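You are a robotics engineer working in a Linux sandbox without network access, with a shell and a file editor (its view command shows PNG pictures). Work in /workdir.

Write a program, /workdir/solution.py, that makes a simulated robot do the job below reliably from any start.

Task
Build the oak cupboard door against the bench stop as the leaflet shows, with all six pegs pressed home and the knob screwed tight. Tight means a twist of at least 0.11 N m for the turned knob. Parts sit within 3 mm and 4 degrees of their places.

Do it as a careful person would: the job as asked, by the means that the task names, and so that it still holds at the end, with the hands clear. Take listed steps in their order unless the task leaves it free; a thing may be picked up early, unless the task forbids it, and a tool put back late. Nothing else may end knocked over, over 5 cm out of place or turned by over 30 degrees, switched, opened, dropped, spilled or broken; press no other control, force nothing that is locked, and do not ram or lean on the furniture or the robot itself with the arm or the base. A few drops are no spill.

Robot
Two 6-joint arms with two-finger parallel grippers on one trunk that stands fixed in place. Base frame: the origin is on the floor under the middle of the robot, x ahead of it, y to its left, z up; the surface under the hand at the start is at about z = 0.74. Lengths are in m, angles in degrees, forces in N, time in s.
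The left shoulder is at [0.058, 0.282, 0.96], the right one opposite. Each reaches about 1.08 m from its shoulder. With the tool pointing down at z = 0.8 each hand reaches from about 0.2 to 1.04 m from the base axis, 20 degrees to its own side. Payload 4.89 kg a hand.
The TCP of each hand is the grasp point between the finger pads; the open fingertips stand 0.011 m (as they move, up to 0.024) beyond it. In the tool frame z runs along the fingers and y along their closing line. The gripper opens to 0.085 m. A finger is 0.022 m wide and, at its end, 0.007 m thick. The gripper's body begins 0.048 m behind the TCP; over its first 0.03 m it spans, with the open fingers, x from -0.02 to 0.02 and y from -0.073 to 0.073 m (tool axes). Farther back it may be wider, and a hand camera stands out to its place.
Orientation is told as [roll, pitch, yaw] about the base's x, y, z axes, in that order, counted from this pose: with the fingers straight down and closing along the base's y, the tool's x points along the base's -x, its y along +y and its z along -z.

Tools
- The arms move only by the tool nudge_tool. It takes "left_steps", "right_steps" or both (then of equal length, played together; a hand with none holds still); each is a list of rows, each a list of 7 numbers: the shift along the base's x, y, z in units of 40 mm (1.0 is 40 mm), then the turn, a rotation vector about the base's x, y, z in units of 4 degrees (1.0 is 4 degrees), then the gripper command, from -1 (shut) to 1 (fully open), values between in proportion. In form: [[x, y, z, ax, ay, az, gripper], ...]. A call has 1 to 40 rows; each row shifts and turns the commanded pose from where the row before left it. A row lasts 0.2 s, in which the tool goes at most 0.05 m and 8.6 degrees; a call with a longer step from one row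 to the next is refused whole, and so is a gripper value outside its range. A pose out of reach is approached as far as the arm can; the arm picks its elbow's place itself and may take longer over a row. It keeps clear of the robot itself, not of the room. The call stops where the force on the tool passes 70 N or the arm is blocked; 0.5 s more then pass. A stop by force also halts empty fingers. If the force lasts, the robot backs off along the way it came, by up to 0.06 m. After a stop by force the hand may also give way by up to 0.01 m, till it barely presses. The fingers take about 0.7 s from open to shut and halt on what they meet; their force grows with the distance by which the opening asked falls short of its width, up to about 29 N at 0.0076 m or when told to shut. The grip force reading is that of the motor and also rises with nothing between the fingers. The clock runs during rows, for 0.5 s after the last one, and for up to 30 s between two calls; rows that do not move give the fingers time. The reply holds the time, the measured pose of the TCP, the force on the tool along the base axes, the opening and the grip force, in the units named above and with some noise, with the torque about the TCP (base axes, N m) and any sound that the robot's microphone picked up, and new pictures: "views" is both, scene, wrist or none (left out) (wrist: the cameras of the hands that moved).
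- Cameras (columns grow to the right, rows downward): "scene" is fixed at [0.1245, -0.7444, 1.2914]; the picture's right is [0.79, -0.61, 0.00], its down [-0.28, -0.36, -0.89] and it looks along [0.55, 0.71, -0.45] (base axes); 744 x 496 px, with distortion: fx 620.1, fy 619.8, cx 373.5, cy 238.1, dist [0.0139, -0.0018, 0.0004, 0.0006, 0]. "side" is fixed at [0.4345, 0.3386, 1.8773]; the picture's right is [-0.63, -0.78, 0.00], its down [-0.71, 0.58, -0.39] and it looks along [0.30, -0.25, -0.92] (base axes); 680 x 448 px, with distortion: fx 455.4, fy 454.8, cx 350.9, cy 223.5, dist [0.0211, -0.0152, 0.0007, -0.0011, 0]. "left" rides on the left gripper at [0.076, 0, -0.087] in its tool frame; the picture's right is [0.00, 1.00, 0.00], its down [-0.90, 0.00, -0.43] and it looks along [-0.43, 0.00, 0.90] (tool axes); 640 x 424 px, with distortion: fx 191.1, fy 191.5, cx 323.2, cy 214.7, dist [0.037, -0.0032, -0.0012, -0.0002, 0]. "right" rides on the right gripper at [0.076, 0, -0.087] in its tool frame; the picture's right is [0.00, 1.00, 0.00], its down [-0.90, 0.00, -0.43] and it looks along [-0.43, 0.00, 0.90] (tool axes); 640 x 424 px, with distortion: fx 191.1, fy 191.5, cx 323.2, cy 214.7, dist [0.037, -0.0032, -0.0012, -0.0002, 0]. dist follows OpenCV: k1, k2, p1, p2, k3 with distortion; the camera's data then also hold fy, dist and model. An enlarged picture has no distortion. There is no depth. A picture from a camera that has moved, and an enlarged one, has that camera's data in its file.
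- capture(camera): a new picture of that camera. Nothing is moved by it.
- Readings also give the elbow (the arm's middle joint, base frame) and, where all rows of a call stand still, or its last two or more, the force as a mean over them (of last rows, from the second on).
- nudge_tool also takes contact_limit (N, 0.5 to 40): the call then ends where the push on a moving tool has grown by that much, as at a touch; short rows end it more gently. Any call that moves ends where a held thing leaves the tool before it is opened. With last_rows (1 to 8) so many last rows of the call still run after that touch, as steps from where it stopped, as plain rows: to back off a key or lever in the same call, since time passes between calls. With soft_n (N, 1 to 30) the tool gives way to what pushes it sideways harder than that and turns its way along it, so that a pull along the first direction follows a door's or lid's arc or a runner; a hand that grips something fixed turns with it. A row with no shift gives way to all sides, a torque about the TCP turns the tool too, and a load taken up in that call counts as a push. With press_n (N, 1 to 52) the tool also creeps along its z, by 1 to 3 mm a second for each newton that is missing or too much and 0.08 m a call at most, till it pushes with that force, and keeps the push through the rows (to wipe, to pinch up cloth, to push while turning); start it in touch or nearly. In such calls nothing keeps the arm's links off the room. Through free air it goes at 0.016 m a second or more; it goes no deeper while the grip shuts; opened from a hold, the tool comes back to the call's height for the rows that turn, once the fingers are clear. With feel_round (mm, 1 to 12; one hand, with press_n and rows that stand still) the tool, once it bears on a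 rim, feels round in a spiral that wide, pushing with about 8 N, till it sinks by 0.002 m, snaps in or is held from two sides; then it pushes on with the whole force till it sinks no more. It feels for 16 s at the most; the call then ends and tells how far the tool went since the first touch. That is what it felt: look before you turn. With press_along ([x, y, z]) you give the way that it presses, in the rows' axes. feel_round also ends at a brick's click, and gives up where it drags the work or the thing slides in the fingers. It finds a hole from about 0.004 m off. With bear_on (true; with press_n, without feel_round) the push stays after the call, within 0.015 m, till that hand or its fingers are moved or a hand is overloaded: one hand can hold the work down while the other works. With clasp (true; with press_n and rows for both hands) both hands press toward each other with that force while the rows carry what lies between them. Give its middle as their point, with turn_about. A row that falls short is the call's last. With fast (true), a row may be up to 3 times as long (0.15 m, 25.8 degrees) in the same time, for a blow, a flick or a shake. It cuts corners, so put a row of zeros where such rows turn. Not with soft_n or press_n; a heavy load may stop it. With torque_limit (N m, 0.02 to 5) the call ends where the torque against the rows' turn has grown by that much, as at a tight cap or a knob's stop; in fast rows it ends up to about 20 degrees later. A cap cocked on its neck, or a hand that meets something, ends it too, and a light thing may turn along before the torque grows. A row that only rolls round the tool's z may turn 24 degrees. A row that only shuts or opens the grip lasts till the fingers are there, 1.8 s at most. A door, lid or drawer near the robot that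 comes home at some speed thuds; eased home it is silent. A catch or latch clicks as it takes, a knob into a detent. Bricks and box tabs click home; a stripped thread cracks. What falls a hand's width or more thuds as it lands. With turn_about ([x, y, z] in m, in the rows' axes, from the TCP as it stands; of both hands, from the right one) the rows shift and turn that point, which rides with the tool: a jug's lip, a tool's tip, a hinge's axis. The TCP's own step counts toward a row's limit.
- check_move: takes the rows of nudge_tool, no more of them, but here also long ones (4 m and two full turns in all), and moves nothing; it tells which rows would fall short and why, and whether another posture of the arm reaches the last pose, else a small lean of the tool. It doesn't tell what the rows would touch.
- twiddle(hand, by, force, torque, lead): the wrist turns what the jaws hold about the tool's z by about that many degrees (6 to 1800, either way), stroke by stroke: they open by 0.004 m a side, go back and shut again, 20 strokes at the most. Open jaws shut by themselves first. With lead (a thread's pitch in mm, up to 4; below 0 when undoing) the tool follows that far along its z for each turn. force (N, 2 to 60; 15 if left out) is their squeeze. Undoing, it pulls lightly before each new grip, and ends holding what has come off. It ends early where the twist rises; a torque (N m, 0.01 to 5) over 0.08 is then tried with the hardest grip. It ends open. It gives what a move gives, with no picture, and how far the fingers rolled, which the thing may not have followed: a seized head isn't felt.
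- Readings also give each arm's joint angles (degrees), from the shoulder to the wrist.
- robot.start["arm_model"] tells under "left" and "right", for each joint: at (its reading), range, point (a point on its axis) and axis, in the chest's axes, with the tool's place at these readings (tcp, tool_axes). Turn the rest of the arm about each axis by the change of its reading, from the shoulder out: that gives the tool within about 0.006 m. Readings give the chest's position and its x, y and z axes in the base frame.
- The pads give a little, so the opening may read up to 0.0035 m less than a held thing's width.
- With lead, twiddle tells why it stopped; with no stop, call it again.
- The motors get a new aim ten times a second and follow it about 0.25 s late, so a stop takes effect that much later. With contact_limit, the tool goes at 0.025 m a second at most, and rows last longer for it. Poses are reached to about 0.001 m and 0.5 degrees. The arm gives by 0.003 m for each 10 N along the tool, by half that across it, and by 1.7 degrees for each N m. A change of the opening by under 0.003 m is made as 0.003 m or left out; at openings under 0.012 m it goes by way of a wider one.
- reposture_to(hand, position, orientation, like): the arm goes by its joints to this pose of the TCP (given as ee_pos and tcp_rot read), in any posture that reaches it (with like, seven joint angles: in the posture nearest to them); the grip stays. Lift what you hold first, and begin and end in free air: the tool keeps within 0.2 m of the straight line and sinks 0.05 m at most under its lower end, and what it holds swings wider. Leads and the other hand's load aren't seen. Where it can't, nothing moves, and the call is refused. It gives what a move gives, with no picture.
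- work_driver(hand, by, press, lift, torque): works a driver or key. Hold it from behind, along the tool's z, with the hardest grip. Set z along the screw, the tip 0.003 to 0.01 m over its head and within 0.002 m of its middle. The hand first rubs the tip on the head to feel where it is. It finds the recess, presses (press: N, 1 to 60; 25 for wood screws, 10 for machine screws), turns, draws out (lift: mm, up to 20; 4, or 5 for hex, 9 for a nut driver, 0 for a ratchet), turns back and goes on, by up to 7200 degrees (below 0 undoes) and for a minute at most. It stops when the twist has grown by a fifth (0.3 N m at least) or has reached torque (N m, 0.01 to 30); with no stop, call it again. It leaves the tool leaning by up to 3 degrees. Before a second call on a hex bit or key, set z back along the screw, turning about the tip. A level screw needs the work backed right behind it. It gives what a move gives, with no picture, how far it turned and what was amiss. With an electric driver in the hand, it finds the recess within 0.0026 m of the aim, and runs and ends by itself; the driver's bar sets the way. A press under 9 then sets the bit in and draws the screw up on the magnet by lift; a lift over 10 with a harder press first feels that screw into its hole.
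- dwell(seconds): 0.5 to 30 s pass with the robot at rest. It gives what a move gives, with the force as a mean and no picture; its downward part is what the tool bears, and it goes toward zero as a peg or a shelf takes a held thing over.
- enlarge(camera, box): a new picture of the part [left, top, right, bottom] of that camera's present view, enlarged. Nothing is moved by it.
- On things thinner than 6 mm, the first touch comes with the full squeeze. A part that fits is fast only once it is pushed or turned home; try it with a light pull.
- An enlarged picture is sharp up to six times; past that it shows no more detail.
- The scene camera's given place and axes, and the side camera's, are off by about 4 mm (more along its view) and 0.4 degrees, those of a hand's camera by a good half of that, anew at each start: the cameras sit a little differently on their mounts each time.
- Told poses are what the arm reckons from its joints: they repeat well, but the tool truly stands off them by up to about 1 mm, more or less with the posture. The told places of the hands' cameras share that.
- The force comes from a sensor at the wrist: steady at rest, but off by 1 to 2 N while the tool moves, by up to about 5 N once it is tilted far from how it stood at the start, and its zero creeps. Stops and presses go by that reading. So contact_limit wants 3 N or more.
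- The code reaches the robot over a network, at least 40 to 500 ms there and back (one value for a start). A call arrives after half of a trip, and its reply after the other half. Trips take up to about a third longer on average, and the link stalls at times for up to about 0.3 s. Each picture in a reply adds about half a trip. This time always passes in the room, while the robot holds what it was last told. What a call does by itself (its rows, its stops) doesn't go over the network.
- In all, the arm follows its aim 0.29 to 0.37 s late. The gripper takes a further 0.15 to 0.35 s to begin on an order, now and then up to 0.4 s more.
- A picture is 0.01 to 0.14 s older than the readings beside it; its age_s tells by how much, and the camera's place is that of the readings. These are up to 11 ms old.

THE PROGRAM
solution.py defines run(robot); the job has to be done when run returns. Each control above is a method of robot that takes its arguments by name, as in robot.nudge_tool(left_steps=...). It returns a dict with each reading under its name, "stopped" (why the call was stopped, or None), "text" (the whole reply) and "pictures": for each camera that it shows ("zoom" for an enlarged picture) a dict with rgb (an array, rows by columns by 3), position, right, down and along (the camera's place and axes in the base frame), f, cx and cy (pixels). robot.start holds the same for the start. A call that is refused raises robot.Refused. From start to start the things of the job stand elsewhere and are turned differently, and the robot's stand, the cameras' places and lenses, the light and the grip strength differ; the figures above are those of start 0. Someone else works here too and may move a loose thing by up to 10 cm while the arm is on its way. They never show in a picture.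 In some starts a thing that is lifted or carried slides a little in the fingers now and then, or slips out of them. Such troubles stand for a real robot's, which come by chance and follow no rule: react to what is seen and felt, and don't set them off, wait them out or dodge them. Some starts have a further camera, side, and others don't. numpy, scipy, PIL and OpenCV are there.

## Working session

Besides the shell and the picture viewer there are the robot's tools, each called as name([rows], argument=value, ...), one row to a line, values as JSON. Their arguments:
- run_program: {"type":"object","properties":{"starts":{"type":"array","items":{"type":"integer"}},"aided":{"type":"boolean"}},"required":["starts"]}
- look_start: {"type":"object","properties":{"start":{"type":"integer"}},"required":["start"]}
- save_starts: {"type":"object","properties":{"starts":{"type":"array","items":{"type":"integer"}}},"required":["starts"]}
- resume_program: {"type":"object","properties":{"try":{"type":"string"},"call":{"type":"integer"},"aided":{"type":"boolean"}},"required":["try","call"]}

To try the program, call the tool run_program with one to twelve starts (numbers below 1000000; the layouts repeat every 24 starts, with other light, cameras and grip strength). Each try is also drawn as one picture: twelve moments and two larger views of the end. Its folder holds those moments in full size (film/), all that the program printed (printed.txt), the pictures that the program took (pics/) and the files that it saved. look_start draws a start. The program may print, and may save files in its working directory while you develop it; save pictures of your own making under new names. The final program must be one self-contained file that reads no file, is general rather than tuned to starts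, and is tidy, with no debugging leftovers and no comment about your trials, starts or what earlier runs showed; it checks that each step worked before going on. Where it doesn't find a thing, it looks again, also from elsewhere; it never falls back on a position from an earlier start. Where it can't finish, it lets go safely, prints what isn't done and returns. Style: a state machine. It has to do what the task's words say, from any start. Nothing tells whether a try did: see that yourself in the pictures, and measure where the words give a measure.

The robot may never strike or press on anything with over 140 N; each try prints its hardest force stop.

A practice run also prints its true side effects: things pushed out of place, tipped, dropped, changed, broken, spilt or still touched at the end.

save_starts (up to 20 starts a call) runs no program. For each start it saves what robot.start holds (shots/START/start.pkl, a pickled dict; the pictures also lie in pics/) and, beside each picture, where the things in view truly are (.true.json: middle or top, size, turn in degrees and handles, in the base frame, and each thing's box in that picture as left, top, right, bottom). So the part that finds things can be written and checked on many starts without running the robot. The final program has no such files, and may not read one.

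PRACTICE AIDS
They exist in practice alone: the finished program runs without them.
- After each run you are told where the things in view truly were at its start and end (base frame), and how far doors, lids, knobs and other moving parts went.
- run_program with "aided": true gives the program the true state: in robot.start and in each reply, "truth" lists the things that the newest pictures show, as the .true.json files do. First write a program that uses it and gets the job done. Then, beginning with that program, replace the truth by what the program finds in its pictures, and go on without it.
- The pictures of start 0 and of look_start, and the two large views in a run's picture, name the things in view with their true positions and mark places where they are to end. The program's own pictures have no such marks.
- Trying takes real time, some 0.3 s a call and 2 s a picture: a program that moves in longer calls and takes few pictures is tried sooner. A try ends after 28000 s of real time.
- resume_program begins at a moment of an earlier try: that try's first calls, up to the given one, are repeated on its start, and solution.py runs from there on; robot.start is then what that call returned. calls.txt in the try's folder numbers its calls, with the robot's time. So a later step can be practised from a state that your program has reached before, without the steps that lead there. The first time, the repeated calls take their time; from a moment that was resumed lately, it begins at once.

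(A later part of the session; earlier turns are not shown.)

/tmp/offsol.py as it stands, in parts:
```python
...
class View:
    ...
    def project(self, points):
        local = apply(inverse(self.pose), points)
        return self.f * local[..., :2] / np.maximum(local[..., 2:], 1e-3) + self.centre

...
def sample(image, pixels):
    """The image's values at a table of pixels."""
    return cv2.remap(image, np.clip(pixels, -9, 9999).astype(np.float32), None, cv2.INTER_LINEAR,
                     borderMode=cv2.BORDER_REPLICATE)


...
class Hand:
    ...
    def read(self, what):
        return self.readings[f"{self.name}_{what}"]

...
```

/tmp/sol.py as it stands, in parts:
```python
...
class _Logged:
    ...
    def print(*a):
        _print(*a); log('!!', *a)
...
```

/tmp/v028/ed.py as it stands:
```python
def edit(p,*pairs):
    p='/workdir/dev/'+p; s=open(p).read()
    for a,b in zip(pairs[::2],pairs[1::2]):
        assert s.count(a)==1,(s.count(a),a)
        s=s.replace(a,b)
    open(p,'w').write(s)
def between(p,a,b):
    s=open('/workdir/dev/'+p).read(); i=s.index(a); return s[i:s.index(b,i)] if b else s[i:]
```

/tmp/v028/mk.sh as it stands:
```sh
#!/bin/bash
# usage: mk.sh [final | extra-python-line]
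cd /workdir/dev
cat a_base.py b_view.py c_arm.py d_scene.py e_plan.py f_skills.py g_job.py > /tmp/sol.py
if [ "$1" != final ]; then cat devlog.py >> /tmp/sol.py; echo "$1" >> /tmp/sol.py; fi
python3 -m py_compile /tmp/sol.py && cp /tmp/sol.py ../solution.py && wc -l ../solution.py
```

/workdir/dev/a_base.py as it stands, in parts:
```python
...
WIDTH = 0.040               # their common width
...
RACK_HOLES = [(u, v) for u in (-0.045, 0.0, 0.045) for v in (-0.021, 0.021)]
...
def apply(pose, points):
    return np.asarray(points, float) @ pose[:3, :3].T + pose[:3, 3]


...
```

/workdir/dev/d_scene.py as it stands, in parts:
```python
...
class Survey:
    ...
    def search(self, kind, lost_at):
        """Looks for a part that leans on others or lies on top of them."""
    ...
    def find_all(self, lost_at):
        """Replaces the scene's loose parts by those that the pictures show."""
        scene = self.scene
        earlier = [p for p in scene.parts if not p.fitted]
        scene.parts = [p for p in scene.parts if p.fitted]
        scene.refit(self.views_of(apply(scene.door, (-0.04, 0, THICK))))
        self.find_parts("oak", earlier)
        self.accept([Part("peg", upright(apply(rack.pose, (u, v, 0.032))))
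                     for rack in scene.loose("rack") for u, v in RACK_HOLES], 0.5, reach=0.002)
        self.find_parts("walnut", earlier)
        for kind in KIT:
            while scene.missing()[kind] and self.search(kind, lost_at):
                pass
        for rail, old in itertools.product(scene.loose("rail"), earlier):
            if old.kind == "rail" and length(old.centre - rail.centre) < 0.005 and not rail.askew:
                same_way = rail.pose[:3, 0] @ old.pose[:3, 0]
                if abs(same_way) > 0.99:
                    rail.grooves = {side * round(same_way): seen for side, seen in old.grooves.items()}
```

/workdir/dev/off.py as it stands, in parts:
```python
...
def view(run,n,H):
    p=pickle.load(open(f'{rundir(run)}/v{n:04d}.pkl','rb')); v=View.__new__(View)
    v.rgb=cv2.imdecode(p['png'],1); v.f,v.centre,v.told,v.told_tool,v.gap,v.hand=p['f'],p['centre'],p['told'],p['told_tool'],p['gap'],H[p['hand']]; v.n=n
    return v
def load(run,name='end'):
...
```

View /tmp/a.png

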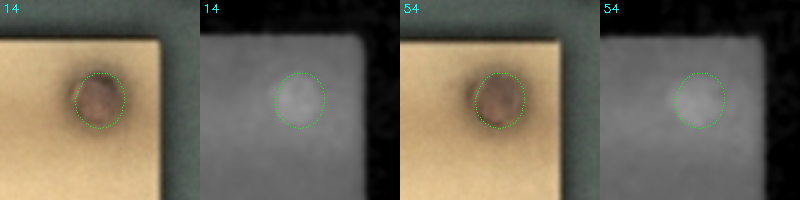

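```bash
cd /workdir/dev; cat > /tmp/e.py <<'EOF'
from ed import *
edit('d_scene.py','for u, v in RACK_HOLES], 0.5, reach=0.002)','for u, v in RACK_HOLES], 0.2, reach=0.002)')
EOF
PYTHONPATH=. python3 /tmp/e.py; cat > t5.py <<'EOF'
# groove scores of all runs
from off import *
import re
R=[]
for f in sorted(sum((glob.glob(f'/workdir/runs/{r}*/trace.txt') for r in sys.argv[1:]),[])):
    run=f.split('/')[-2]; sc,H,d=load(run); L=open(f).read().split('\n')
    for i,l in enumerate(L):
        m=re.match(r'>> groove \((\S+) (\S+) \S+ y(\S+) .*\) (-?1) (True|False)',l)
        if not m: continue
        vn=int(re.search(r' v (\d+)',L[i-1]).group(1)); v=view(run,vn,H); side=int(m.group(4))
        pose=[x for x in d['fits'] if x[0]==(vn,)][0][2]
        along, height = np.meshgrid(np.arange(-0.05, 0.05, 0.001), np.arange(0.03, -0.008, -0.0005))
        face = apply(pose, np.dstack([along, np.full_like(along, side * WIDTH / 2), height]))
        strips = np.median(sample(v.red, v.project(face)).reshape(len(face), 10, -1), 2)
        rises = []
        for profile in strips.T:
            top = np.argmax(profile[:32] - profile[3:35]) + 2
            below = profile[top + 8:top + 34]
            darkest = np.minimum.accumulate(below)
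            rises.append(((below - darkest) / (below + darkest + 10)).max())
        R.append((round(float(np.median(rises)),2),run,vn,m.group(5)))
R.sort(); print([r[0] for r in R]); print([r for r in R if (r[0]>0.1)!=(r[3]=='True')])
EOF
python3 t5.py 026 027 028; ./mk.sh ""
```

```text
[0.0, 0.0, 0.0, 0.0, 0.0, 0.0, 0.0, 0.0, 0.0, 0.0, 0.0, 0.0, 0.0, 0.0, 0.0, 0.0, 0.0, 0.0, 0.0, 0.0, 0.0, 0.0, 0.0, 0.0, 0.0, 0.0, 0.0, 0.0, 0.0, 0.0, 0.0, 0.0, 0.0, 0.0, 0.0, 0.0, 0.0, 0.01, 0.01, 0.01, 0.01, 0.01, 0.01, 0.01, 0.01, 0.01, 0.02, 0.02, 0.19, 0.2, 0.21, 0.22, 0.22, 0.22, 0.23, 0.23, 0.24, 0.24, 0.24, 0.24, 0.24, 0.25, 0.25, 0.26, 0.26, 0.26, 0.26, 0.27, 0.27, 0.27, 0.27, 0.27, 0.27, 0.27, 0.28, 0.28, 0.28, 0.29, 0.3, 0.3, 0.3, 0.3, 0.3, 0.3, 0.31, 0.31, 0.31, 0.31, 0.31, 0.31, 0.31, 0.32, 0.32, 0.32, 0.32, 0.33, 0.34, 0.35, 0.35, 0.35, 0.36, 0.36, 0.36, 0.36, 0.37, 0.37, 0.37, 0.37, 0.37, 0.37, 0.37, 0.38, 0.38, 0.38, 0.38, 0.38, 0.4, 0.41, 0.41, 0.42, 0.42, 0.42, 0.43, 0.43, 0.44, 0.44, 0.44, 0.45, 0.46, 0.46, 0.47, 0.47, 0.48, 0.48, 0.49, 0.49, 0.51, 0.54, 0.54, 0.55, 0.61, 0.61]
[(0.01, '028_start9', 121, 'True'), (0.02, '028_start9', 68, 'True')]
2183 ../solution.py
```

run_program(starts=[17,18,19,20,21,22,23,14,16,1,2,3])

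```text
start 17: the program ran to its end; ended at 1290 s after 529 calls; force stops 0; side effects: none; picture: runs/029_start17/film.png
truly, at the start (base frame, m): closing stile middle [0.709, 0.089, 0.755], turned 104.0 degrees; end rail middle [0.789, 0.566, 0.75], turned 65.0 degrees; middle rail middle [0.618, 0.332, 0.75], turned -112.0 degrees; end rail middle [0.633, 0.517, 0.75], turned 174.0 degrees; tongued board middle [0.593, -0.1, 0.75], turned -108.0 degrees; tongued board middle [0.537, -0.218, 0.75], turned -89.0 degrees; tongued board middle [0.681, -0.122, 0.75], turned -82.0 degrees; tongued board middle [0.634, -0.301, 0.75], turned -101.0 degrees; tongued board middle [0.837, -0.175, 0.75], turned -90.0 degrees; tongued board middle [0.749, -0.293, 0.75], turned -66.0 degrees; joint peg middle [0.885, 0.38, 0.747], turned 6.0 degrees; joint peg middle [0.744, 0.35, 0.747], turned -86.0 degrees; joint peg middle [0.764, 0.274, 0.747], turned -66.0 degrees; joint peg middle [0.972, 0.398, 0.747], turned -140.0 degrees; joint peg middle [0.896, 0.434, 0.747], turned 146.0 degrees; joint peg middle [0.946, 0.34, 0.747], turned 122.0 degrees
truly, at the end (base frame, m): closing stile middle [0.669, 0.099, 0.755], turned 90.0 degrees; end rail middle [0.75, -0.026, 0.75], turned 90.0 degrees; middle rail middle [0.75, 0.099, 0.75], turned -90.0 degrees; end rail middle [0.75, 0.224, 0.75], turned -90.0 degrees; tongued board middle [0.79, 0.162, 0.75], turned -90.0 degrees; tongued board middle [0.751, 0.037, 0.75], turned -90.0 degrees; tongued board middle [0.791, 0.037, 0.75], turned -90.0 degrees; tongued board middle [0.71, 0.037, 0.75], turned -90.0 degrees; tongued board middle [0.75, 0.162, 0.75], turned -90.0 degrees; tongued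 board middle [0.71, 0.162, 0.75], turned -90.0 degrees; joint peg middle [0.826, -0.026, 0.76], turned 80.0 degrees; joint peg middle [0.674, -0.026, 0.76], turned -83.0 degrees; joint peg middle [0.826, 0.099, 0.76], turned -95.0 degrees; joint peg middle [0.674, 0.224, 0.76], turned -131.0 degrees; joint peg middle [0.826, 0.224, 0.76], turned 149.0 degrees; joint peg middle [0.674, 0.099, 0.76], turned 122.0 degrees
the rails in the hinge stile: the rail did not come down on the bench
the boards in their grooves: the board is not where it was
The door is built.

start 18: the program ran to its end; ended at 560 s after 279 calls; force stops 0; side effects: none; picture: runs/029_start18/film.png
truly, at the start (base frame, m): closing stile middle [0.702, 0.143, 0.755], turned -157.0 degrees; end rail middle [1.04, 0.417, 0.75], turned -169.0 degrees; middle rail middle [0.713, 0.286, 0.75], turned -83.0 degrees; end rail middle [0.754, 0.532, 0.75], turned -79.0 degrees; tongued board middle [0.626, -0.091, 0.75], turned 55.0 degrees; tongued board middle [0.595, -0.314, 0.75], turned 99.0 degrees; tongued board middle [0.826, -0.229, 0.75], turned -4.0 degrees; tongued board middle [0.698, -0.336, 0.75], turned 84.0 degrees; tongued board middle [0.748, -0.029, 0.75], turned -89.0 degrees; tongued board middle [0.914, -0.345, 0.75], turned 33.0 degrees; joint peg middle [0.838, 0.404, 0.762], turned -92.0 degrees; joint peg middle [0.743, 0.387, 0.747], turned 72.0 degrees; joint peg middle [0.936, 0.167, 0.747], turned -114.0 degrees; joint peg middle [0.88, 0.402, 0.762], turned -92.0 degrees; joint peg middle [0.878, 0.357, 0.762], turned -92.0 degrees; joint peg middle [0.859, 0.253, 0.747], turned -163.0 degrees
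truly, at the end (base frame, m): closing stile middle [0.702, 0.143, 0.755], turned -157.0 degrees; end rail middle [1.093, 0.44, 0.75], turned -146.0 degrees; middle rail middle [0.713, 0.286, 0.75], turned -83.0 degrees; end rail middle [0.754, 0.532, 0.75], turned -79.0 degrees; tongued board middle [0.626, -0.091, 0.75], turned 55.0 degrees; tongued board middle [0.595, -0.314, 0.75], turned 99.0 degrees; tongued board middle [0.826, -0.229, 0.75], turned -4.0 degrees; tongued board middle [0.698, -0.336, 0.75], turned 84.0 degrees; tongued board middle [0.748, -0.029, 0.75], turned -89.0 degrees; tongued board middle [0.914, -0.345, 0.75], turned 33.0 degrees; joint peg middle [0.838, 0.404, 0.762], turned -92.0 degrees; joint peg middle [0.743, 0.387, 0.747], turned 72.0 degrees; joint peg middle [0.936, 0.167, 0.747], turned -114.0 degrees; joint peg middle [0.88, 0.402, 0.762], turned -92.0 degrees; joint peg middle [0.878, 0.357, 0.762], turned -92.0 degrees; joint peg middle [0.859, 0.253, 0.747], turned -163.0 degrees
the rails in the hinge stile: the rail was pushed aside and has to be looked for
the rails in the hinge stile: the rail was pushed aside and has to be looked for
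the rails in the hinge stile: the rail was pushed aside and has to be looked for
the rails in the hinge stile: the rail was pushed aside and has to be looked for
the rails in the hinge stile: the rail was pushed aside and has to be looked for
the rails in the hinge stile: the rail was pushed aside and has to be looked for
the rails in the hinge stile: the rail was pushed aside and has to be looked for
the rails in the hinge stile: the rail was pushed aside and has to be looked for
the rails in the hinge stile: the rail was pushed aside and has to be looked for
Not done: the rails in the hinge stile; the pegs in the hinge stile; the boards in their grooves; the closing stile on the rails; the pegs in the closing stile; the knob screwed tight; the door against the stop

start 19: the program ran to its end; ended at 1224 s after 487 calls; force stops 0; side effects: none; picture: runs/029_start19/film.png
truly, at the start (base frame, m): closing stile middle [0.554, -0.11, 0.755], turned 94.0 degrees; end rail middle [0.63, 0.223, 0.75], turned 53.0 degrees; middle rail middle [0.604, 0.087, 0.75], turned -83.0 degrees; end rail middle [0.66, -0.118, 0.75], turned 158.0 degrees; tongued board middle [0.583, -0.32, 0.75], turned -86.0 degrees; tongued board middle [0.576, -0.443, 0.75], turned 27.0 degrees; tongued board middle [0.652, -0.274, 0.75], turned -92.0 degrees; tongued board middle [0.675, -0.528, 0.75], turned -82.0 degrees; tongued board middle [0.823, -0.34, 0.75], turned 175.0 degrees; tongued board middle [0.827, -0.495, 0.75], turned -65.0 degrees; joint peg middle [0.845, 0.327, 0.747], turned -129.0 degrees; joint peg middle [0.747, 0.196, 0.747], turned 87.0 degrees; joint peg middle [0.779, 0.09, 0.747], turned -86.0 degrees; joint peg middle [0.941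, 0.272, 0.747], turned 167.0 degrees; joint peg middle [0.935, 0.188, 0.747], turned -101.0 degrees; joint peg middle [0.862, 0.115, 0.747], turned -14.0 degrees
truly, at the end (base frame, m): closing stile middle [0.669, -0.1, 0.755], turned 90.0 degrees; end rail middle [0.75, 0.025, 0.75], turned -90.0 degrees; middle rail middle [0.75, -0.1, 0.75], turned -90.0 degrees; end rail middle [0.75, -0.225, 0.75], turned 90.0 degrees; tongued board middle [0.79, -0.163, 0.75], turned -90.0 degrees; tongued board middle [0.75, -0.037, 0.75], turned -90.0 degrees; tongued board middle [0.79, -0.038, 0.75], turned -90.0 degrees; tongued board middle [0.71, -0.162, 0.75], turned -90.0 degrees; tongued board middle [0.75, -0.162, 0.75], turned 90.0 degrees; tongued board middle [0.71, -0.037, 0.75], turned -90.0 degrees; joint peg middle [0.826, -0.226, 0.76], turned 177.0 degrees; joint peg middle [0.674, 0.025, 0.76], turned 63.0 degrees; joint peg middle [0.826, -0.101, 0.76], turned -129.0 degrees; joint peg middle [0.674, -0.1, 0.76], turned 83.0 degrees; joint peg middle [0.826, 0.024, 0.76], turned -143.0 degrees; joint peg middle [0.674, -0.225, 0.76], turned 77.0 degrees
The door is built.

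start 20: the program ran to its end; ended at 1173 s after 477 calls; force stops 0; side effects: none; picture: runs/029_start20/film.png
truly, at the start (base frame, m): closing stile middle [0.576, 0.005, 0.755], turned 67.0 degrees; end rail middle [0.632, 0.225, 0.75], turned -91.0 degrees; middle rail middle [0.731, -0.028, 0.75], turned -166.0 degrees; end rail middle [0.631, 0.366, 0.75], turned 136.0 degrees; tongued board middle [0.603, -0.216, 0.75], turned -85.0 degrees; tongued board middle [0.576, -0.351, 0.75], turned -173.0 degrees; tongued board middle [0.665, -0.29, 0.75], turned -89.0 degrees; tongued board middle [0.64, -0.473, 0.75], turned -76.0 degrees; tongued board middle [0.736, -0.196, 0.75], turned 72.0 degrees; tongued board middle [0.745, -0.408, 0.75], turned -106.0 degrees; joint peg middle [0.831, 0.349, 0.747], turned 98.0 degrees; joint peg middle [0.749, 0.265, 0.747], turned 97.0 degrees; joint peg middle [0.755, 0.128, 0.747], turned -86.0 degrees; joint peg middle [0.925, 0.225, 0.747], turned -91.0 degrees; joint peg middle [0.821, 0.24, 0.762], turned -90.0 degrees; joint peg middle [0.861, 0.233, 0.747], turned 85.0 degrees
truly, at the end (base frame, m): closing stile middle [0.669, -0.051, 0.755], turned 90.0 degrees; end rail middle [0.75, 0.074, 0.75], turned -90.0 degrees; middle rail middle [0.75, -0.051, 0.75], turned 90.0 degrees; end rail middle [0.75, -0.176, 0.75], turned 90.0 degrees; tongued board middle [0.79, -0.113, 0.75], turned -90.0 degrees; tongued board middle [0.75, 0.012, 0.75], turned 90.0 degrees; tongued board middle [0.79, 0.012, 0.75], turned -90.0 degrees; tongued board middle [0.71, 0.012, 0.75], turned -90.0 degrees; tongued board middle [0.75, -0.113, 0.75], turned 90.0 degrees; tongued board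 middle [0.71, -0.113, 0.75], turned -90.0 degrees; joint peg middle [0.674, -0.051, 0.76], turned 100.0 degrees; joint peg middle [0.674, -0.176, 0.76], turned 96.0 degrees; joint peg middle [0.826, 0.074, 0.76], turned -101.0 degrees; joint peg middle [0.826, -0.176, 0.76], turned 180.0 degrees; joint peg middle [0.826, -0.051, 0.76], turned -91.0 degrees; joint peg middle [0.674, 0.074, 0.76], turned 99.0 degrees
the rails in the hinge stile: stopped in row 6 (left hand): the held thing left the tool; the commanded pose is now the measured one
The door is built.

start 21: the program ran to its end; ended at 1091 s after 455 calls; force stops 0; side effects: none; picture: runs/029_start21/film.png
truly, at the start (base frame, m): closing stile middle [0.561, 0.007, 0.755], turned 100.0 degrees; end rail middle [0.646, 0.252, 0.75], turned -89.0 degrees; middle rail middle [0.691, 0.015, 0.75], turned 4.0 degrees; end rail middle [0.758, 0.417, 0.75], turned -138.0 degrees; tongued board middle [0.573, -0.307, 0.75], turned 53.0 degrees; tongued board middle [0.565, -0.42, 0.75], turned 5.0 degrees; tongued board middle [0.675, -0.192, 0.75], turned -74.0 degrees; tongued board middle [0.667, -0.462, 0.75], turned -70.0 degrees; tongued board middle [0.88, -0.324, 0.75], turned -102.0 degrees; tongued board middle [0.882, -0.461, 0.75], turned -68.0 degrees; joint peg middle [0.774, 0.277, 0.762], turned -87.0 degrees; joint peg middle [0.662, 0.174, 0.747], turned -64.0 degrees; joint peg middle [0.754, 0.127, 0.747], turned 135.0 degrees; joint peg middle [0.656, 0.314, 0.747], turned -174.0 degrees; joint peg middle [0.895, 0.106, 0.747], turned -107.0 degrees; joint peg middle [0.89, 0.055, 0.747], turned -172.0 degrees
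truly, at the end (base frame, m): closing stile middle [0.669, -0.048, 0.755], turned 90.0 degrees; end rail middle [0.75, 0.076, 0.75], turned -90.0 degrees; middle rail middle [0.75, -0.049, 0.75], turned 90.0 degrees; end rail middle [0.75, -0.174, 0.75], turned 90.0 degrees; tongued board middle [0.79, 0.014, 0.75], turned 90.0 degrees; tongued board middle [0.75, 0.014, 0.75], turned -90.0 degrees; tongued board middle [0.789, -0.111, 0.75], turned -90.0 degrees; tongued board middle [0.709, -0.111, 0.75], turned -90.0 degrees; tongued board middle [0.749, -0.111, 0.75], turned -90.0 degrees; tongued board middle [0.71, 0.014, 0.75], turned -90.0 degrees; joint peg middle [0.826, -0.049, 0.76], turned -86.0 degrees; joint peg middle [0.826, -0.174, 0.76], turned 179.0 degrees; joint peg middle [0.674, -0.048, 0.76], turned 116.0 degrees; joint peg middle [0.826, 0.076, 0.76], turned -180.0 degrees; joint peg middle [0.674, 0.077, 0.76], turned -97.0 degrees; joint peg middle [0.674, -0.173, 0.76], turned -160.0 degrees
the rails in the hinge stile: the stile is not where it was
The door is built.

start 22: the program ran to its end; ended at 1036 s after 457 calls; force stops 0; side effects: none; picture: runs/029_start22/film.png
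truly, at the start (base frame, m): closing stile middle [0.445, -0.063, 0.755], turned 86.0 degrees; end rail middle [0.538, 0.216, 0.75], turned -109.0 degrees; middle rail middle [0.538, -0.052, 0.75], turned 12.0 degrees; end rail middle [0.649, 0.368, 0.75], turned 96.0 degrees; tongued board middle [0.585, -0.212, 0.75], turned -90.0 degrees; tongued board middle [0.456, -0.431, 0.75], turned 175.0 degrees; tongued board middle [0.513, -0.314, 0.75], turned -68.0 degrees; tongued board middle [0.588, -0.474, 0.75], turned -73.0 degrees; tongued board middle [0.642, -0.331, 0.75], turned -71.0 degrees; tongued board middle [0.823, -0.453, 0.75], turned -69.0 degrees; joint peg middle [0.679, 0.235, 0.762], turned -90.0 degrees; joint peg middle [0.679, 0.19, 0.762], turned -90.0 degrees; joint peg middle [0.666, -0.004, 0.747], turned 9.0 degrees; joint peg middle [0.833, 0.294, 0.747], turned 10.0 degrees; joint peg middle [0.831, 0.2, 0.747], turned 35.0 degrees; joint peg middle [0.665, 0.044, 0.747], turned -107.0 degrees
truly, at the end (base frame, m): closing stile middle [0.569, -0.098, 0.755], turned 90.0 degrees; end rail middle [0.65, 0.026, 0.75], turned -90.0 degrees; middle rail middle [0.65, -0.099, 0.75], turned 90.0 degrees; end rail middle [0.65, -0.224, 0.75], turned 90.0 degrees; tongued board middle [0.65, -0.036, 0.75], turned -90.0 degrees; tongued board middle [0.65, -0.161, 0.75], turned 90.0 degrees; tongued board middle [0.69, -0.162, 0.75], turned -90.0 degrees; tongued board middle [0.61, -0.161, 0.75], turned -90.0 degrees; tongued board middle [0.69, -0.037, 0.75], turned -90.0 degrees; tongued board middle [0.61, -0.036, 0.75], turned -90.0 degrees; joint peg middle [0.726, 0.026, 0.76], turned -91.0 degrees; joint peg middle [0.726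, -0.099, 0.76], turned -89.0 degrees; joint peg middle [0.574, -0.098, 0.76], turned 25.0 degrees; joint peg middle [0.574, -0.223, 0.76], turned 57.0 degrees; joint peg middle [0.574, 0.027, 0.76], turned 40.0 degrees; joint peg middle [0.726, -0.224, 0.76], turned -151.0 degrees
the rails in the hinge stile: the peg is not where it was
The door is built.

start 23: the program ran to its end; ended at 1220 s after 503 calls; force stops 0; side effects: none; picture: runs/029_start23/film.png
truly, at the start (base frame, m): closing stile middle [0.623, 0.008, 0.755], turned 91.0 degrees; end rail middle [0.803, 0.529, 0.75], turned -118.0 degrees; middle rail middle [0.738, 0.128, 0.75], turned 177.0 degrees; end rail middle [0.589, 0.28, 0.75], turned 167.0 degrees; tongued board middle [0.616, -0.221, 0.75], turned -28.0 degrees; tongued board middle [0.614, -0.339, 0.75], turned -43.0 degrees; tongued board middle [0.706, -0.108, 0.75], turned -75.0 degrees; tongued board middle [0.727, -0.298, 0.75], turned -99.0 degrees; tongued board middle [0.804, -0.155, 0.75], turned 148.0 degrees; tongued board middle [0.885, -0.367, 0.75], turned -134.0 degrees; joint peg middle [0.7, 0.296, 0.747], turned -133.0 degrees; joint peg middle [0.829, 0.34, 0.762], turned -90.0 degrees; joint peg middle [0.812, 0.195, 0.747], turned 108.0 degrees; joint peg middle [1.009, 0.329, 0.747], turned -81.0 degrees; joint peg middle [0.871, 0.34, 0.762], turned -90.0 degrees; joint peg middle [0.93, 0.276, 0.747], turned -17.0 degrees
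truly, at the end (base frame, m): closing stile middle [0.719, 0.051, 0.755], turned 90.0 degrees; end rail middle [0.8, -0.074, 0.75], turned 90.0 degrees; middle rail middle [0.8, 0.051, 0.75], turned -90.0 degrees; end rail middle [0.8, 0.176, 0.75], turned -90.0 degrees; tongued board middle [0.84, -0.011, 0.75], turned -90.0 degrees; tongued board middle [0.801, 0.114, 0.75], turned -90.0 degrees; tongued board middle [0.841, 0.114, 0.75], turned -90.0 degrees; tongued board middle [0.8, -0.011, 0.75], turned -90.0 degrees; tongued board middle [0.761, 0.114, 0.75], turned 90.0 degrees; tongued board middle [0.76, -0.012, 0.75], turned -90.0 degrees; joint peg middle [0.724, 0.051, 0.76], turned -135.0 degrees; joint peg middle [0.876, 0.051, 0.76], turned -90.0 degrees; joint peg middle [0.876, -0.074, 0.76], turned 89.0 degrees; joint peg middle [0.724, -0.074, 0.76], turned -114.0 degrees; joint peg middle [0.876, 0.176, 0.76], turned -91.0 degrees; joint peg middle [0.724, 0.176, 0.76], turned 45.0 degrees
the rails in the hinge stile: stopped in row 10 (right hand): the held thing left the tool; the commanded pose is now the measured one
the closing stile on the rails: stopped in row 8 (left hand): the held thing left the tool; the commanded pose is now the measured one
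The door is built.

start 14: the program ran to its end; ended at 1290 s after 579 calls; force stops 0; side effects: none; picture: runs/029_start14/film.png
truly, at the start (base frame, m): closing stile middle [0.661, -0.017, 0.755], turned 103.0 degrees; end rail middle [0.662, 0.24, 0.75], turned -81.0 degrees; middle rail middle [0.685, 0.165, 0.75], turned -90.0 degrees; end rail middle [0.704, 0.363, 0.75], turned 121.0 degrees; tongued board middle [0.636, -0.26, 0.75], turned -91.0 degrees; tongued board middle [0.589, -0.437, 0.75], turned 97.0 degrees; tongued board middle [0.735, -0.341, 0.75], turned 87.0 degrees; tongued board middle [0.676, -0.507, 0.75], turned 106.0 degrees; tongued board middle [0.772, -0.214, 0.75], turned -83.0 degrees; tongued board middle [0.925, -0.486, 0.75], turned 168.0 degrees; joint peg middle [0.845, 0.36, 0.747], turned 117.0 degrees; joint peg middle [0.79, 0.228, 0.747], turned -107.0 degrees; joint peg middle [0.782, 0.094, 0.747], turned 90.0 degrees; joint peg middle [0.98, 0.354, 0.747], turned -111.0 degrees; joint peg middle [1.044, 0.253, 0.747], turned 162.0 degrees; joint peg middle [0.983, 0.106, 0.747], turned -48.0 degrees
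truly, at the end (base frame, m): closing stile middle [0.719, -0.051, 0.755], turned 90.0 degrees; end rail middle [0.8, 0.074, 0.75], turned -90.0 degrees; middle rail middle [0.8, -0.051, 0.75], turned -90.0 degrees; end rail middle [0.8, -0.176, 0.75], turned 90.0 degrees; tongued board middle [0.84, -0.113, 0.75], turned -90.0 degrees; tongued board middle [0.8, 0.012, 0.75], turned 90.0 degrees; tongued board middle [0.8, -0.114, 0.75], turned 90.0 degrees; tongued board middle [0.76, -0.114, 0.75], turned 90.0 degrees; tongued board middle [0.84, 0.012, 0.75], turned -90.0 degrees; tongued board middle [0.76, 0.011, 0.75], turned 90.0 degrees; joint peg middle [0.724, 0.074, 0.76], turned 121.0 degrees; joint peg middle [0.724, -0.176, 0.76], turned -180.0 degrees; joint peg middle [0.876, -0.05, 0.76], turned 133.0 degrees; joint peg middle [0.724, -0.051, 0.76], turned -123.0 degrees; joint peg middle [0.876, 0.075, 0.76], turned -162.0 degrees; joint peg middle [0.876, -0.175, 0.76], turned -180.0 degrees
the boards in their grooves: stopped in row 5 (right hand): the held thing left the tool; the commanded pose is now the measured one
the boards in their grooves: stopped in row 8 (right hand): the held thing left the tool; the commanded pose is now the measured one
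the boards in their grooves: stopped in row 9 (right hand): the held thing left the tool; the commanded pose is now the measured one
The door is built.

start 16: the program ran to its end; ended at 1152 s after 538 calls; force stops 0; side effects: none; picture: runs/029_start16/film.png
truly, at the start (base frame, m): closing stile middle [0.614, -0.033, 0.755], turned 64.0 degrees; end rail middle [0.592, 0.29, 0.75], turned -82.0 degrees; middle rail middle [0.62, 0.154, 0.75], turned -96.0 degrees; end rail middle [0.634, 0.498, 0.75], turned -128.0 degrees; tongued board middle [0.522, -0.241, 0.75], turned 25.0 degrees; tongued board middle [0.532, -0.423, 0.75], turned -67.0 degrees; tongued board middle [0.609, -0.269, 0.75], turned -91.0 degrees; tongued board middle [0.63, -0.44, 0.75], turned -98.0 degrees; tongued board middle [0.741, -0.225, 0.75], turned -168.0 degrees; tongued board middle [0.865, -0.407, 0.75], turned 19.0 degrees; joint peg middle [0.823, 0.373, 0.747], turned -74.0 degrees; joint peg middle [0.729, 0.29, 0.762], turned -90.0 degrees; joint peg middle [0.804, 0.186, 0.747], turned -27.0 degrees; joint peg middle [0.778, 0.419, 0.747], turned 100.0 degrees; joint peg middle [0.908, 0.268, 0.747], turned -72.0 degrees; joint peg middle [0.957, 0.234, 0.747], turned -96.0 degrees
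truly, at the end (base frame, m): closing stile middle [0.619, 0.001, 0.755], turned 90.0 degrees; end rail middle [0.7, 0.126, 0.75], turned -90.0 degrees; middle rail middle [0.7, 0.001, 0.75], turned -90.0 degrees; end rail middle [0.7, -0.124, 0.75], turned 90.0 degrees; tongued board middle [0.74, -0.062, 0.75], turned -90.0 degrees; tongued board middle [0.66, -0.061, 0.75], turned -90.0 degrees; tongued board middle [0.7, -0.061, 0.75], turned -90.0 degrees; tongued board middle [0.7, 0.064, 0.75], turned -90.0 degrees; tongued board middle [0.74, 0.063, 0.75], turned 90.0 degrees; tongued board middle [0.66, 0.064, 0.75], turned -90.0 degrees; joint peg middle [0.624, 0.001, 0.76], turned -80.0 degrees; joint peg middle [0.776, 0.001, 0.76], turned -91.0 degrees; joint peg middle [0.624, -0.124, 0.76], turned 131.0 degrees; joint peg middle [0.776, 0.126, 0.76], turned 97.0 degrees; joint peg middle [0.776, -0.124, 0.76], turned -138.0 degrees; joint peg middle [0.624, 0.126, 0.76], turned -42.0 degrees
the rails in the hinge stile: stopped in row 7 (left hand): the held thing left the tool; the commanded pose is now the measured one
the rails in the hinge stile: stopped in row 7 (left hand): the held thing left the tool; the commanded pose is now the measured one
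the rails in the hinge stile: stopped in row 25 (left hand): the held thing left the tool; the commanded pose is now the measured one
the pegs in the closing stile: the peg is not where it was
The door is built.

start 1: the program ran to its end; ended at 1121 s after 520 calls; force stops 0; side effects: none; picture: runs/029_start1/film.png
truly, at the start (base frame, m): closing stile middle [0.695, -0.008, 0.755], turned -163.0 degrees; end rail middle [0.753, 0.114, 0.75], turned -88.0 degrees; middle rail middle [0.673, 0.242, 0.75], turned -92.0 degrees; end rail middle [0.648, 0.363, 0.75], turned 69.0 degrees; tongued board middle [0.629, -0.145, 0.75], turned 105.0 degrees; tongued board middle [0.616, -0.392, 0.75], turned 31.0 degrees; tongued board middle [0.722, -0.241, 0.75], turned -94.0 degrees; tongued board middle [0.723, -0.407, 0.75], turned 95.0 degrees; tongued board middle [0.805, -0.278, 0.75], turned 104.0 degrees; tongued board middle [0.885, -0.427, 0.75], turned 130.0 degrees; joint peg middle [0.828, 0.394, 0.747], turned 91.0 degrees; joint peg middle [0.829, 0.29, 0.762], turned -90.0 degrees; joint peg middle [0.838, 0.174, 0.747], turned 171.0 degrees; joint peg middle [0.964, 0.387, 0.747], turned -51.0 degrees; joint peg middle [0.993, 0.309, 0.747], turned -55.0 degrees; joint peg middle [0.871, 0.245, 0.762], turned -90.0 degrees
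truly, at the end (base frame, m): closing stile middle [0.719, 0.0, 0.755], turned 90.0 degrees; end rail middle [0.8, 0.125, 0.75], turned -90.0 degrees; middle rail middle [0.8, 0.0, 0.75], turned -90.0 degrees; end rail middle [0.8, -0.125, 0.75], turned 90.0 degrees; tongued board middle [0.841, -0.063, 0.75], turned 90.0 degrees; tongued board middle [0.8, 0.063, 0.75], turned -90.0 degrees; tongued board middle [0.84, 0.062, 0.75], turned -90.0 degrees; tongued board middle [0.76, -0.062, 0.75], turned 90.0 degrees; tongued board middle [0.8, -0.062, 0.75], turned 90.0 degrees; tongued board middle [0.76, 0.063, 0.75], turned 90.0 degrees; joint peg middle [0.724, 0.125, 0.76], turned 81.0 degrees; joint peg middle [0.876, 0.125, 0.76], turned -90.0 degrees; joint peg middle [0.724, -0.125, 0.76], turned -153.0 degrees; joint peg middle [0.724, 0.0, 0.76], turned 39.0 degrees; joint peg middle [0.876, -0.125, 0.76], turned 100.0 degrees; joint peg middle [0.876, 0.0, 0.76], turned -51.0 degrees
the boards in their grooves: the board is not where it was
the boards in their grooves: stopped in row 5 (right hand): the held thing left the tool; the commanded pose is now the measured one
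The door is built.

start 2: the program ran to its end; ended at 1215 s after 467 calls; force stops 0; side effects: none; picture: runs/029_start2/film.png
truly, at the start (base frame, m): closing stile middle [0.454, 0.017, 0.755], turned -95.0 degrees; end rail middle [0.543, 0.304, 0.75], turned -96.0 degrees; middle rail middle [0.595, 0.093, 0.75], turned -79.0 degrees; end rail middle [0.487, 0.462, 0.75], turned 28.0 degrees; tongued board middle [0.442, -0.246, 0.75], turned -87.0 degrees; tongued board middle [0.478, -0.384, 0.75], turned -111.0 degrees; tongued board middle [0.607, -0.111, 0.75], turned -89.0 degrees; tongued board middle [0.582, -0.397, 0.75], turned -131.0 degrees; tongued board middle [0.66, -0.254, 0.75], turned -5.0 degrees; tongued board middle [0.751, -0.417, 0.75], turned -66.0 degrees; joint peg middle [0.629, 0.242, 0.747], turned -4.0 degrees; joint peg middle [0.679, 0.29, 0.762], turned -90.0 degrees; joint peg middle [0.783, 0.164, 0.747], turned 115.0 degrees; joint peg middle [0.839, 0.323, 0.747], turned 53.0 degrees; joint peg middle [0.956, 0.234, 0.747], turned -33.0 degrees; joint peg middle [0.639, 0.16, 0.747], turned -170.0 degrees
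truly, at the end (base frame, m): closing stile middle [0.569, 0.0, 0.755], turned 90.0 degrees; end rail middle [0.65, 0.125, 0.75], turned -90.0 degrees; middle rail middle [0.65, 0.0, 0.75], turned -90.0 degrees; end rail middle [0.65, -0.125, 0.75], turned 90.0 degrees; tongued board middle [0.69, 0.063, 0.75], turned -90.0 degrees; tongued board middle [0.65, 0.063, 0.75], turned -90.0 degrees; tongued board middle [0.691, -0.062, 0.75], turned -90.0 degrees; tongued board middle [0.611, -0.062, 0.75], turned -90.0 degrees; tongued board middle [0.651, -0.062, 0.75], turned -90.0 degrees; tongued board middle [0.61, 0.063, 0.75], turned -90.0 degrees; joint peg middle [0.726, 0.125, 0.76], turned 39.0 degrees; joint peg middle [0.726, 0.0, 0.76], turned -90.0 degrees; joint peg middle [0.574, -0.125, 0.76], turned 58.0 degrees; joint peg middle [0.574, 0.0, 0.76], turned 54.0 degrees; joint peg middle [0.574, 0.125, 0.76], turned -63.0 degrees; joint peg middle [0.726, -0.125, 0.76], turned -167.0 degrees
the boards in their grooves: stopped in row 9 (right hand): the held thing left the tool; the commanded pose is now the measured one
The door is built.

start 3: the program ran to its end; ended at 1060 s after 443 calls; force stops 0; side effects: none; picture: runs/029_start3/film.png
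truly, at the start (base frame, m): closing stile middle [0.597, -0.047, 0.755], turned 88.0 degrees; end rail middle [0.738, 0.209, 0.75], turned 10.0 degrees; middle rail middle [0.76, -0.097, 0.75], turned -144.0 degrees; end rail middle [0.708, 0.402, 0.75], turned -66.0 degrees; tongued board middle [0.62, -0.334, 0.75], turned -123.0 degrees; tongued board middle [0.644, -0.556, 0.75], turned 81.0 degrees; tongued board middle [0.71, -0.267, 0.75], turned -90.0 degrees; tongued board middle [0.728, -0.523, 0.75], turned -71.0 degrees; tongued board middle [0.833, -0.298, 0.75], turned 144.0 degrees; tongued board middle [0.901, -0.472, 0.75], turned 79.0 degrees; joint peg middle [0.829, 0.285, 0.762], turned -90.0 degrees; joint peg middle [0.829, 0.24, 0.762], turned -90.0 degrees; joint peg middle [0.676, 0.119, 0.747], turned -53.0 degrees; joint peg middle [0.88, 0.349, 0.747], turned 178.0 degrees; joint peg middle [0.934, 0.224, 0.747], turned 52.0 degrees; joint peg middle [0.761, 0.019, 0.747], turned -153.0 degrees
truly, at the end (base frame, m): closing stile middle [0.719, -0.05, 0.755], turned 90.0 degrees; end rail middle [0.8, -0.175, 0.75], turned 90.0 degrees; middle rail middle [0.8, -0.05, 0.75], turned -90.0 degrees; end rail middle [0.8, 0.075, 0.75], turned -90.0 degrees; tongued board middle [0.8, -0.112, 0.75], turned -90.0 degrees; tongued board middle [0.76, 0.013, 0.75], turned 90.0 degrees; tongued board middle [0.84, -0.113, 0.75], turned -90.0 degrees; tongued board middle [0.76, -0.112, 0.75], turned -90.0 degrees; tongued board middle [0.84, 0.012, 0.75], turned 90.0 degrees; tongued board middle [0.8, 0.013, 0.75], turned 90.0 degrees; joint peg middle [0.724, -0.05, 0.76], turned -90.0 degrees; joint peg middle [0.876, 0.074, 0.76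], turned -91.0 degrees; joint peg middle [0.876, -0.176, 0.76], turned 178.0 degrees; joint peg middle [0.724, -0.175, 0.76], turned 113.0 degrees; joint peg middle [0.724, 0.075, 0.76], turned 57.0 degrees; joint peg middle [0.876, -0.051, 0.76], turned 121.0 degrees
The door is built.
```

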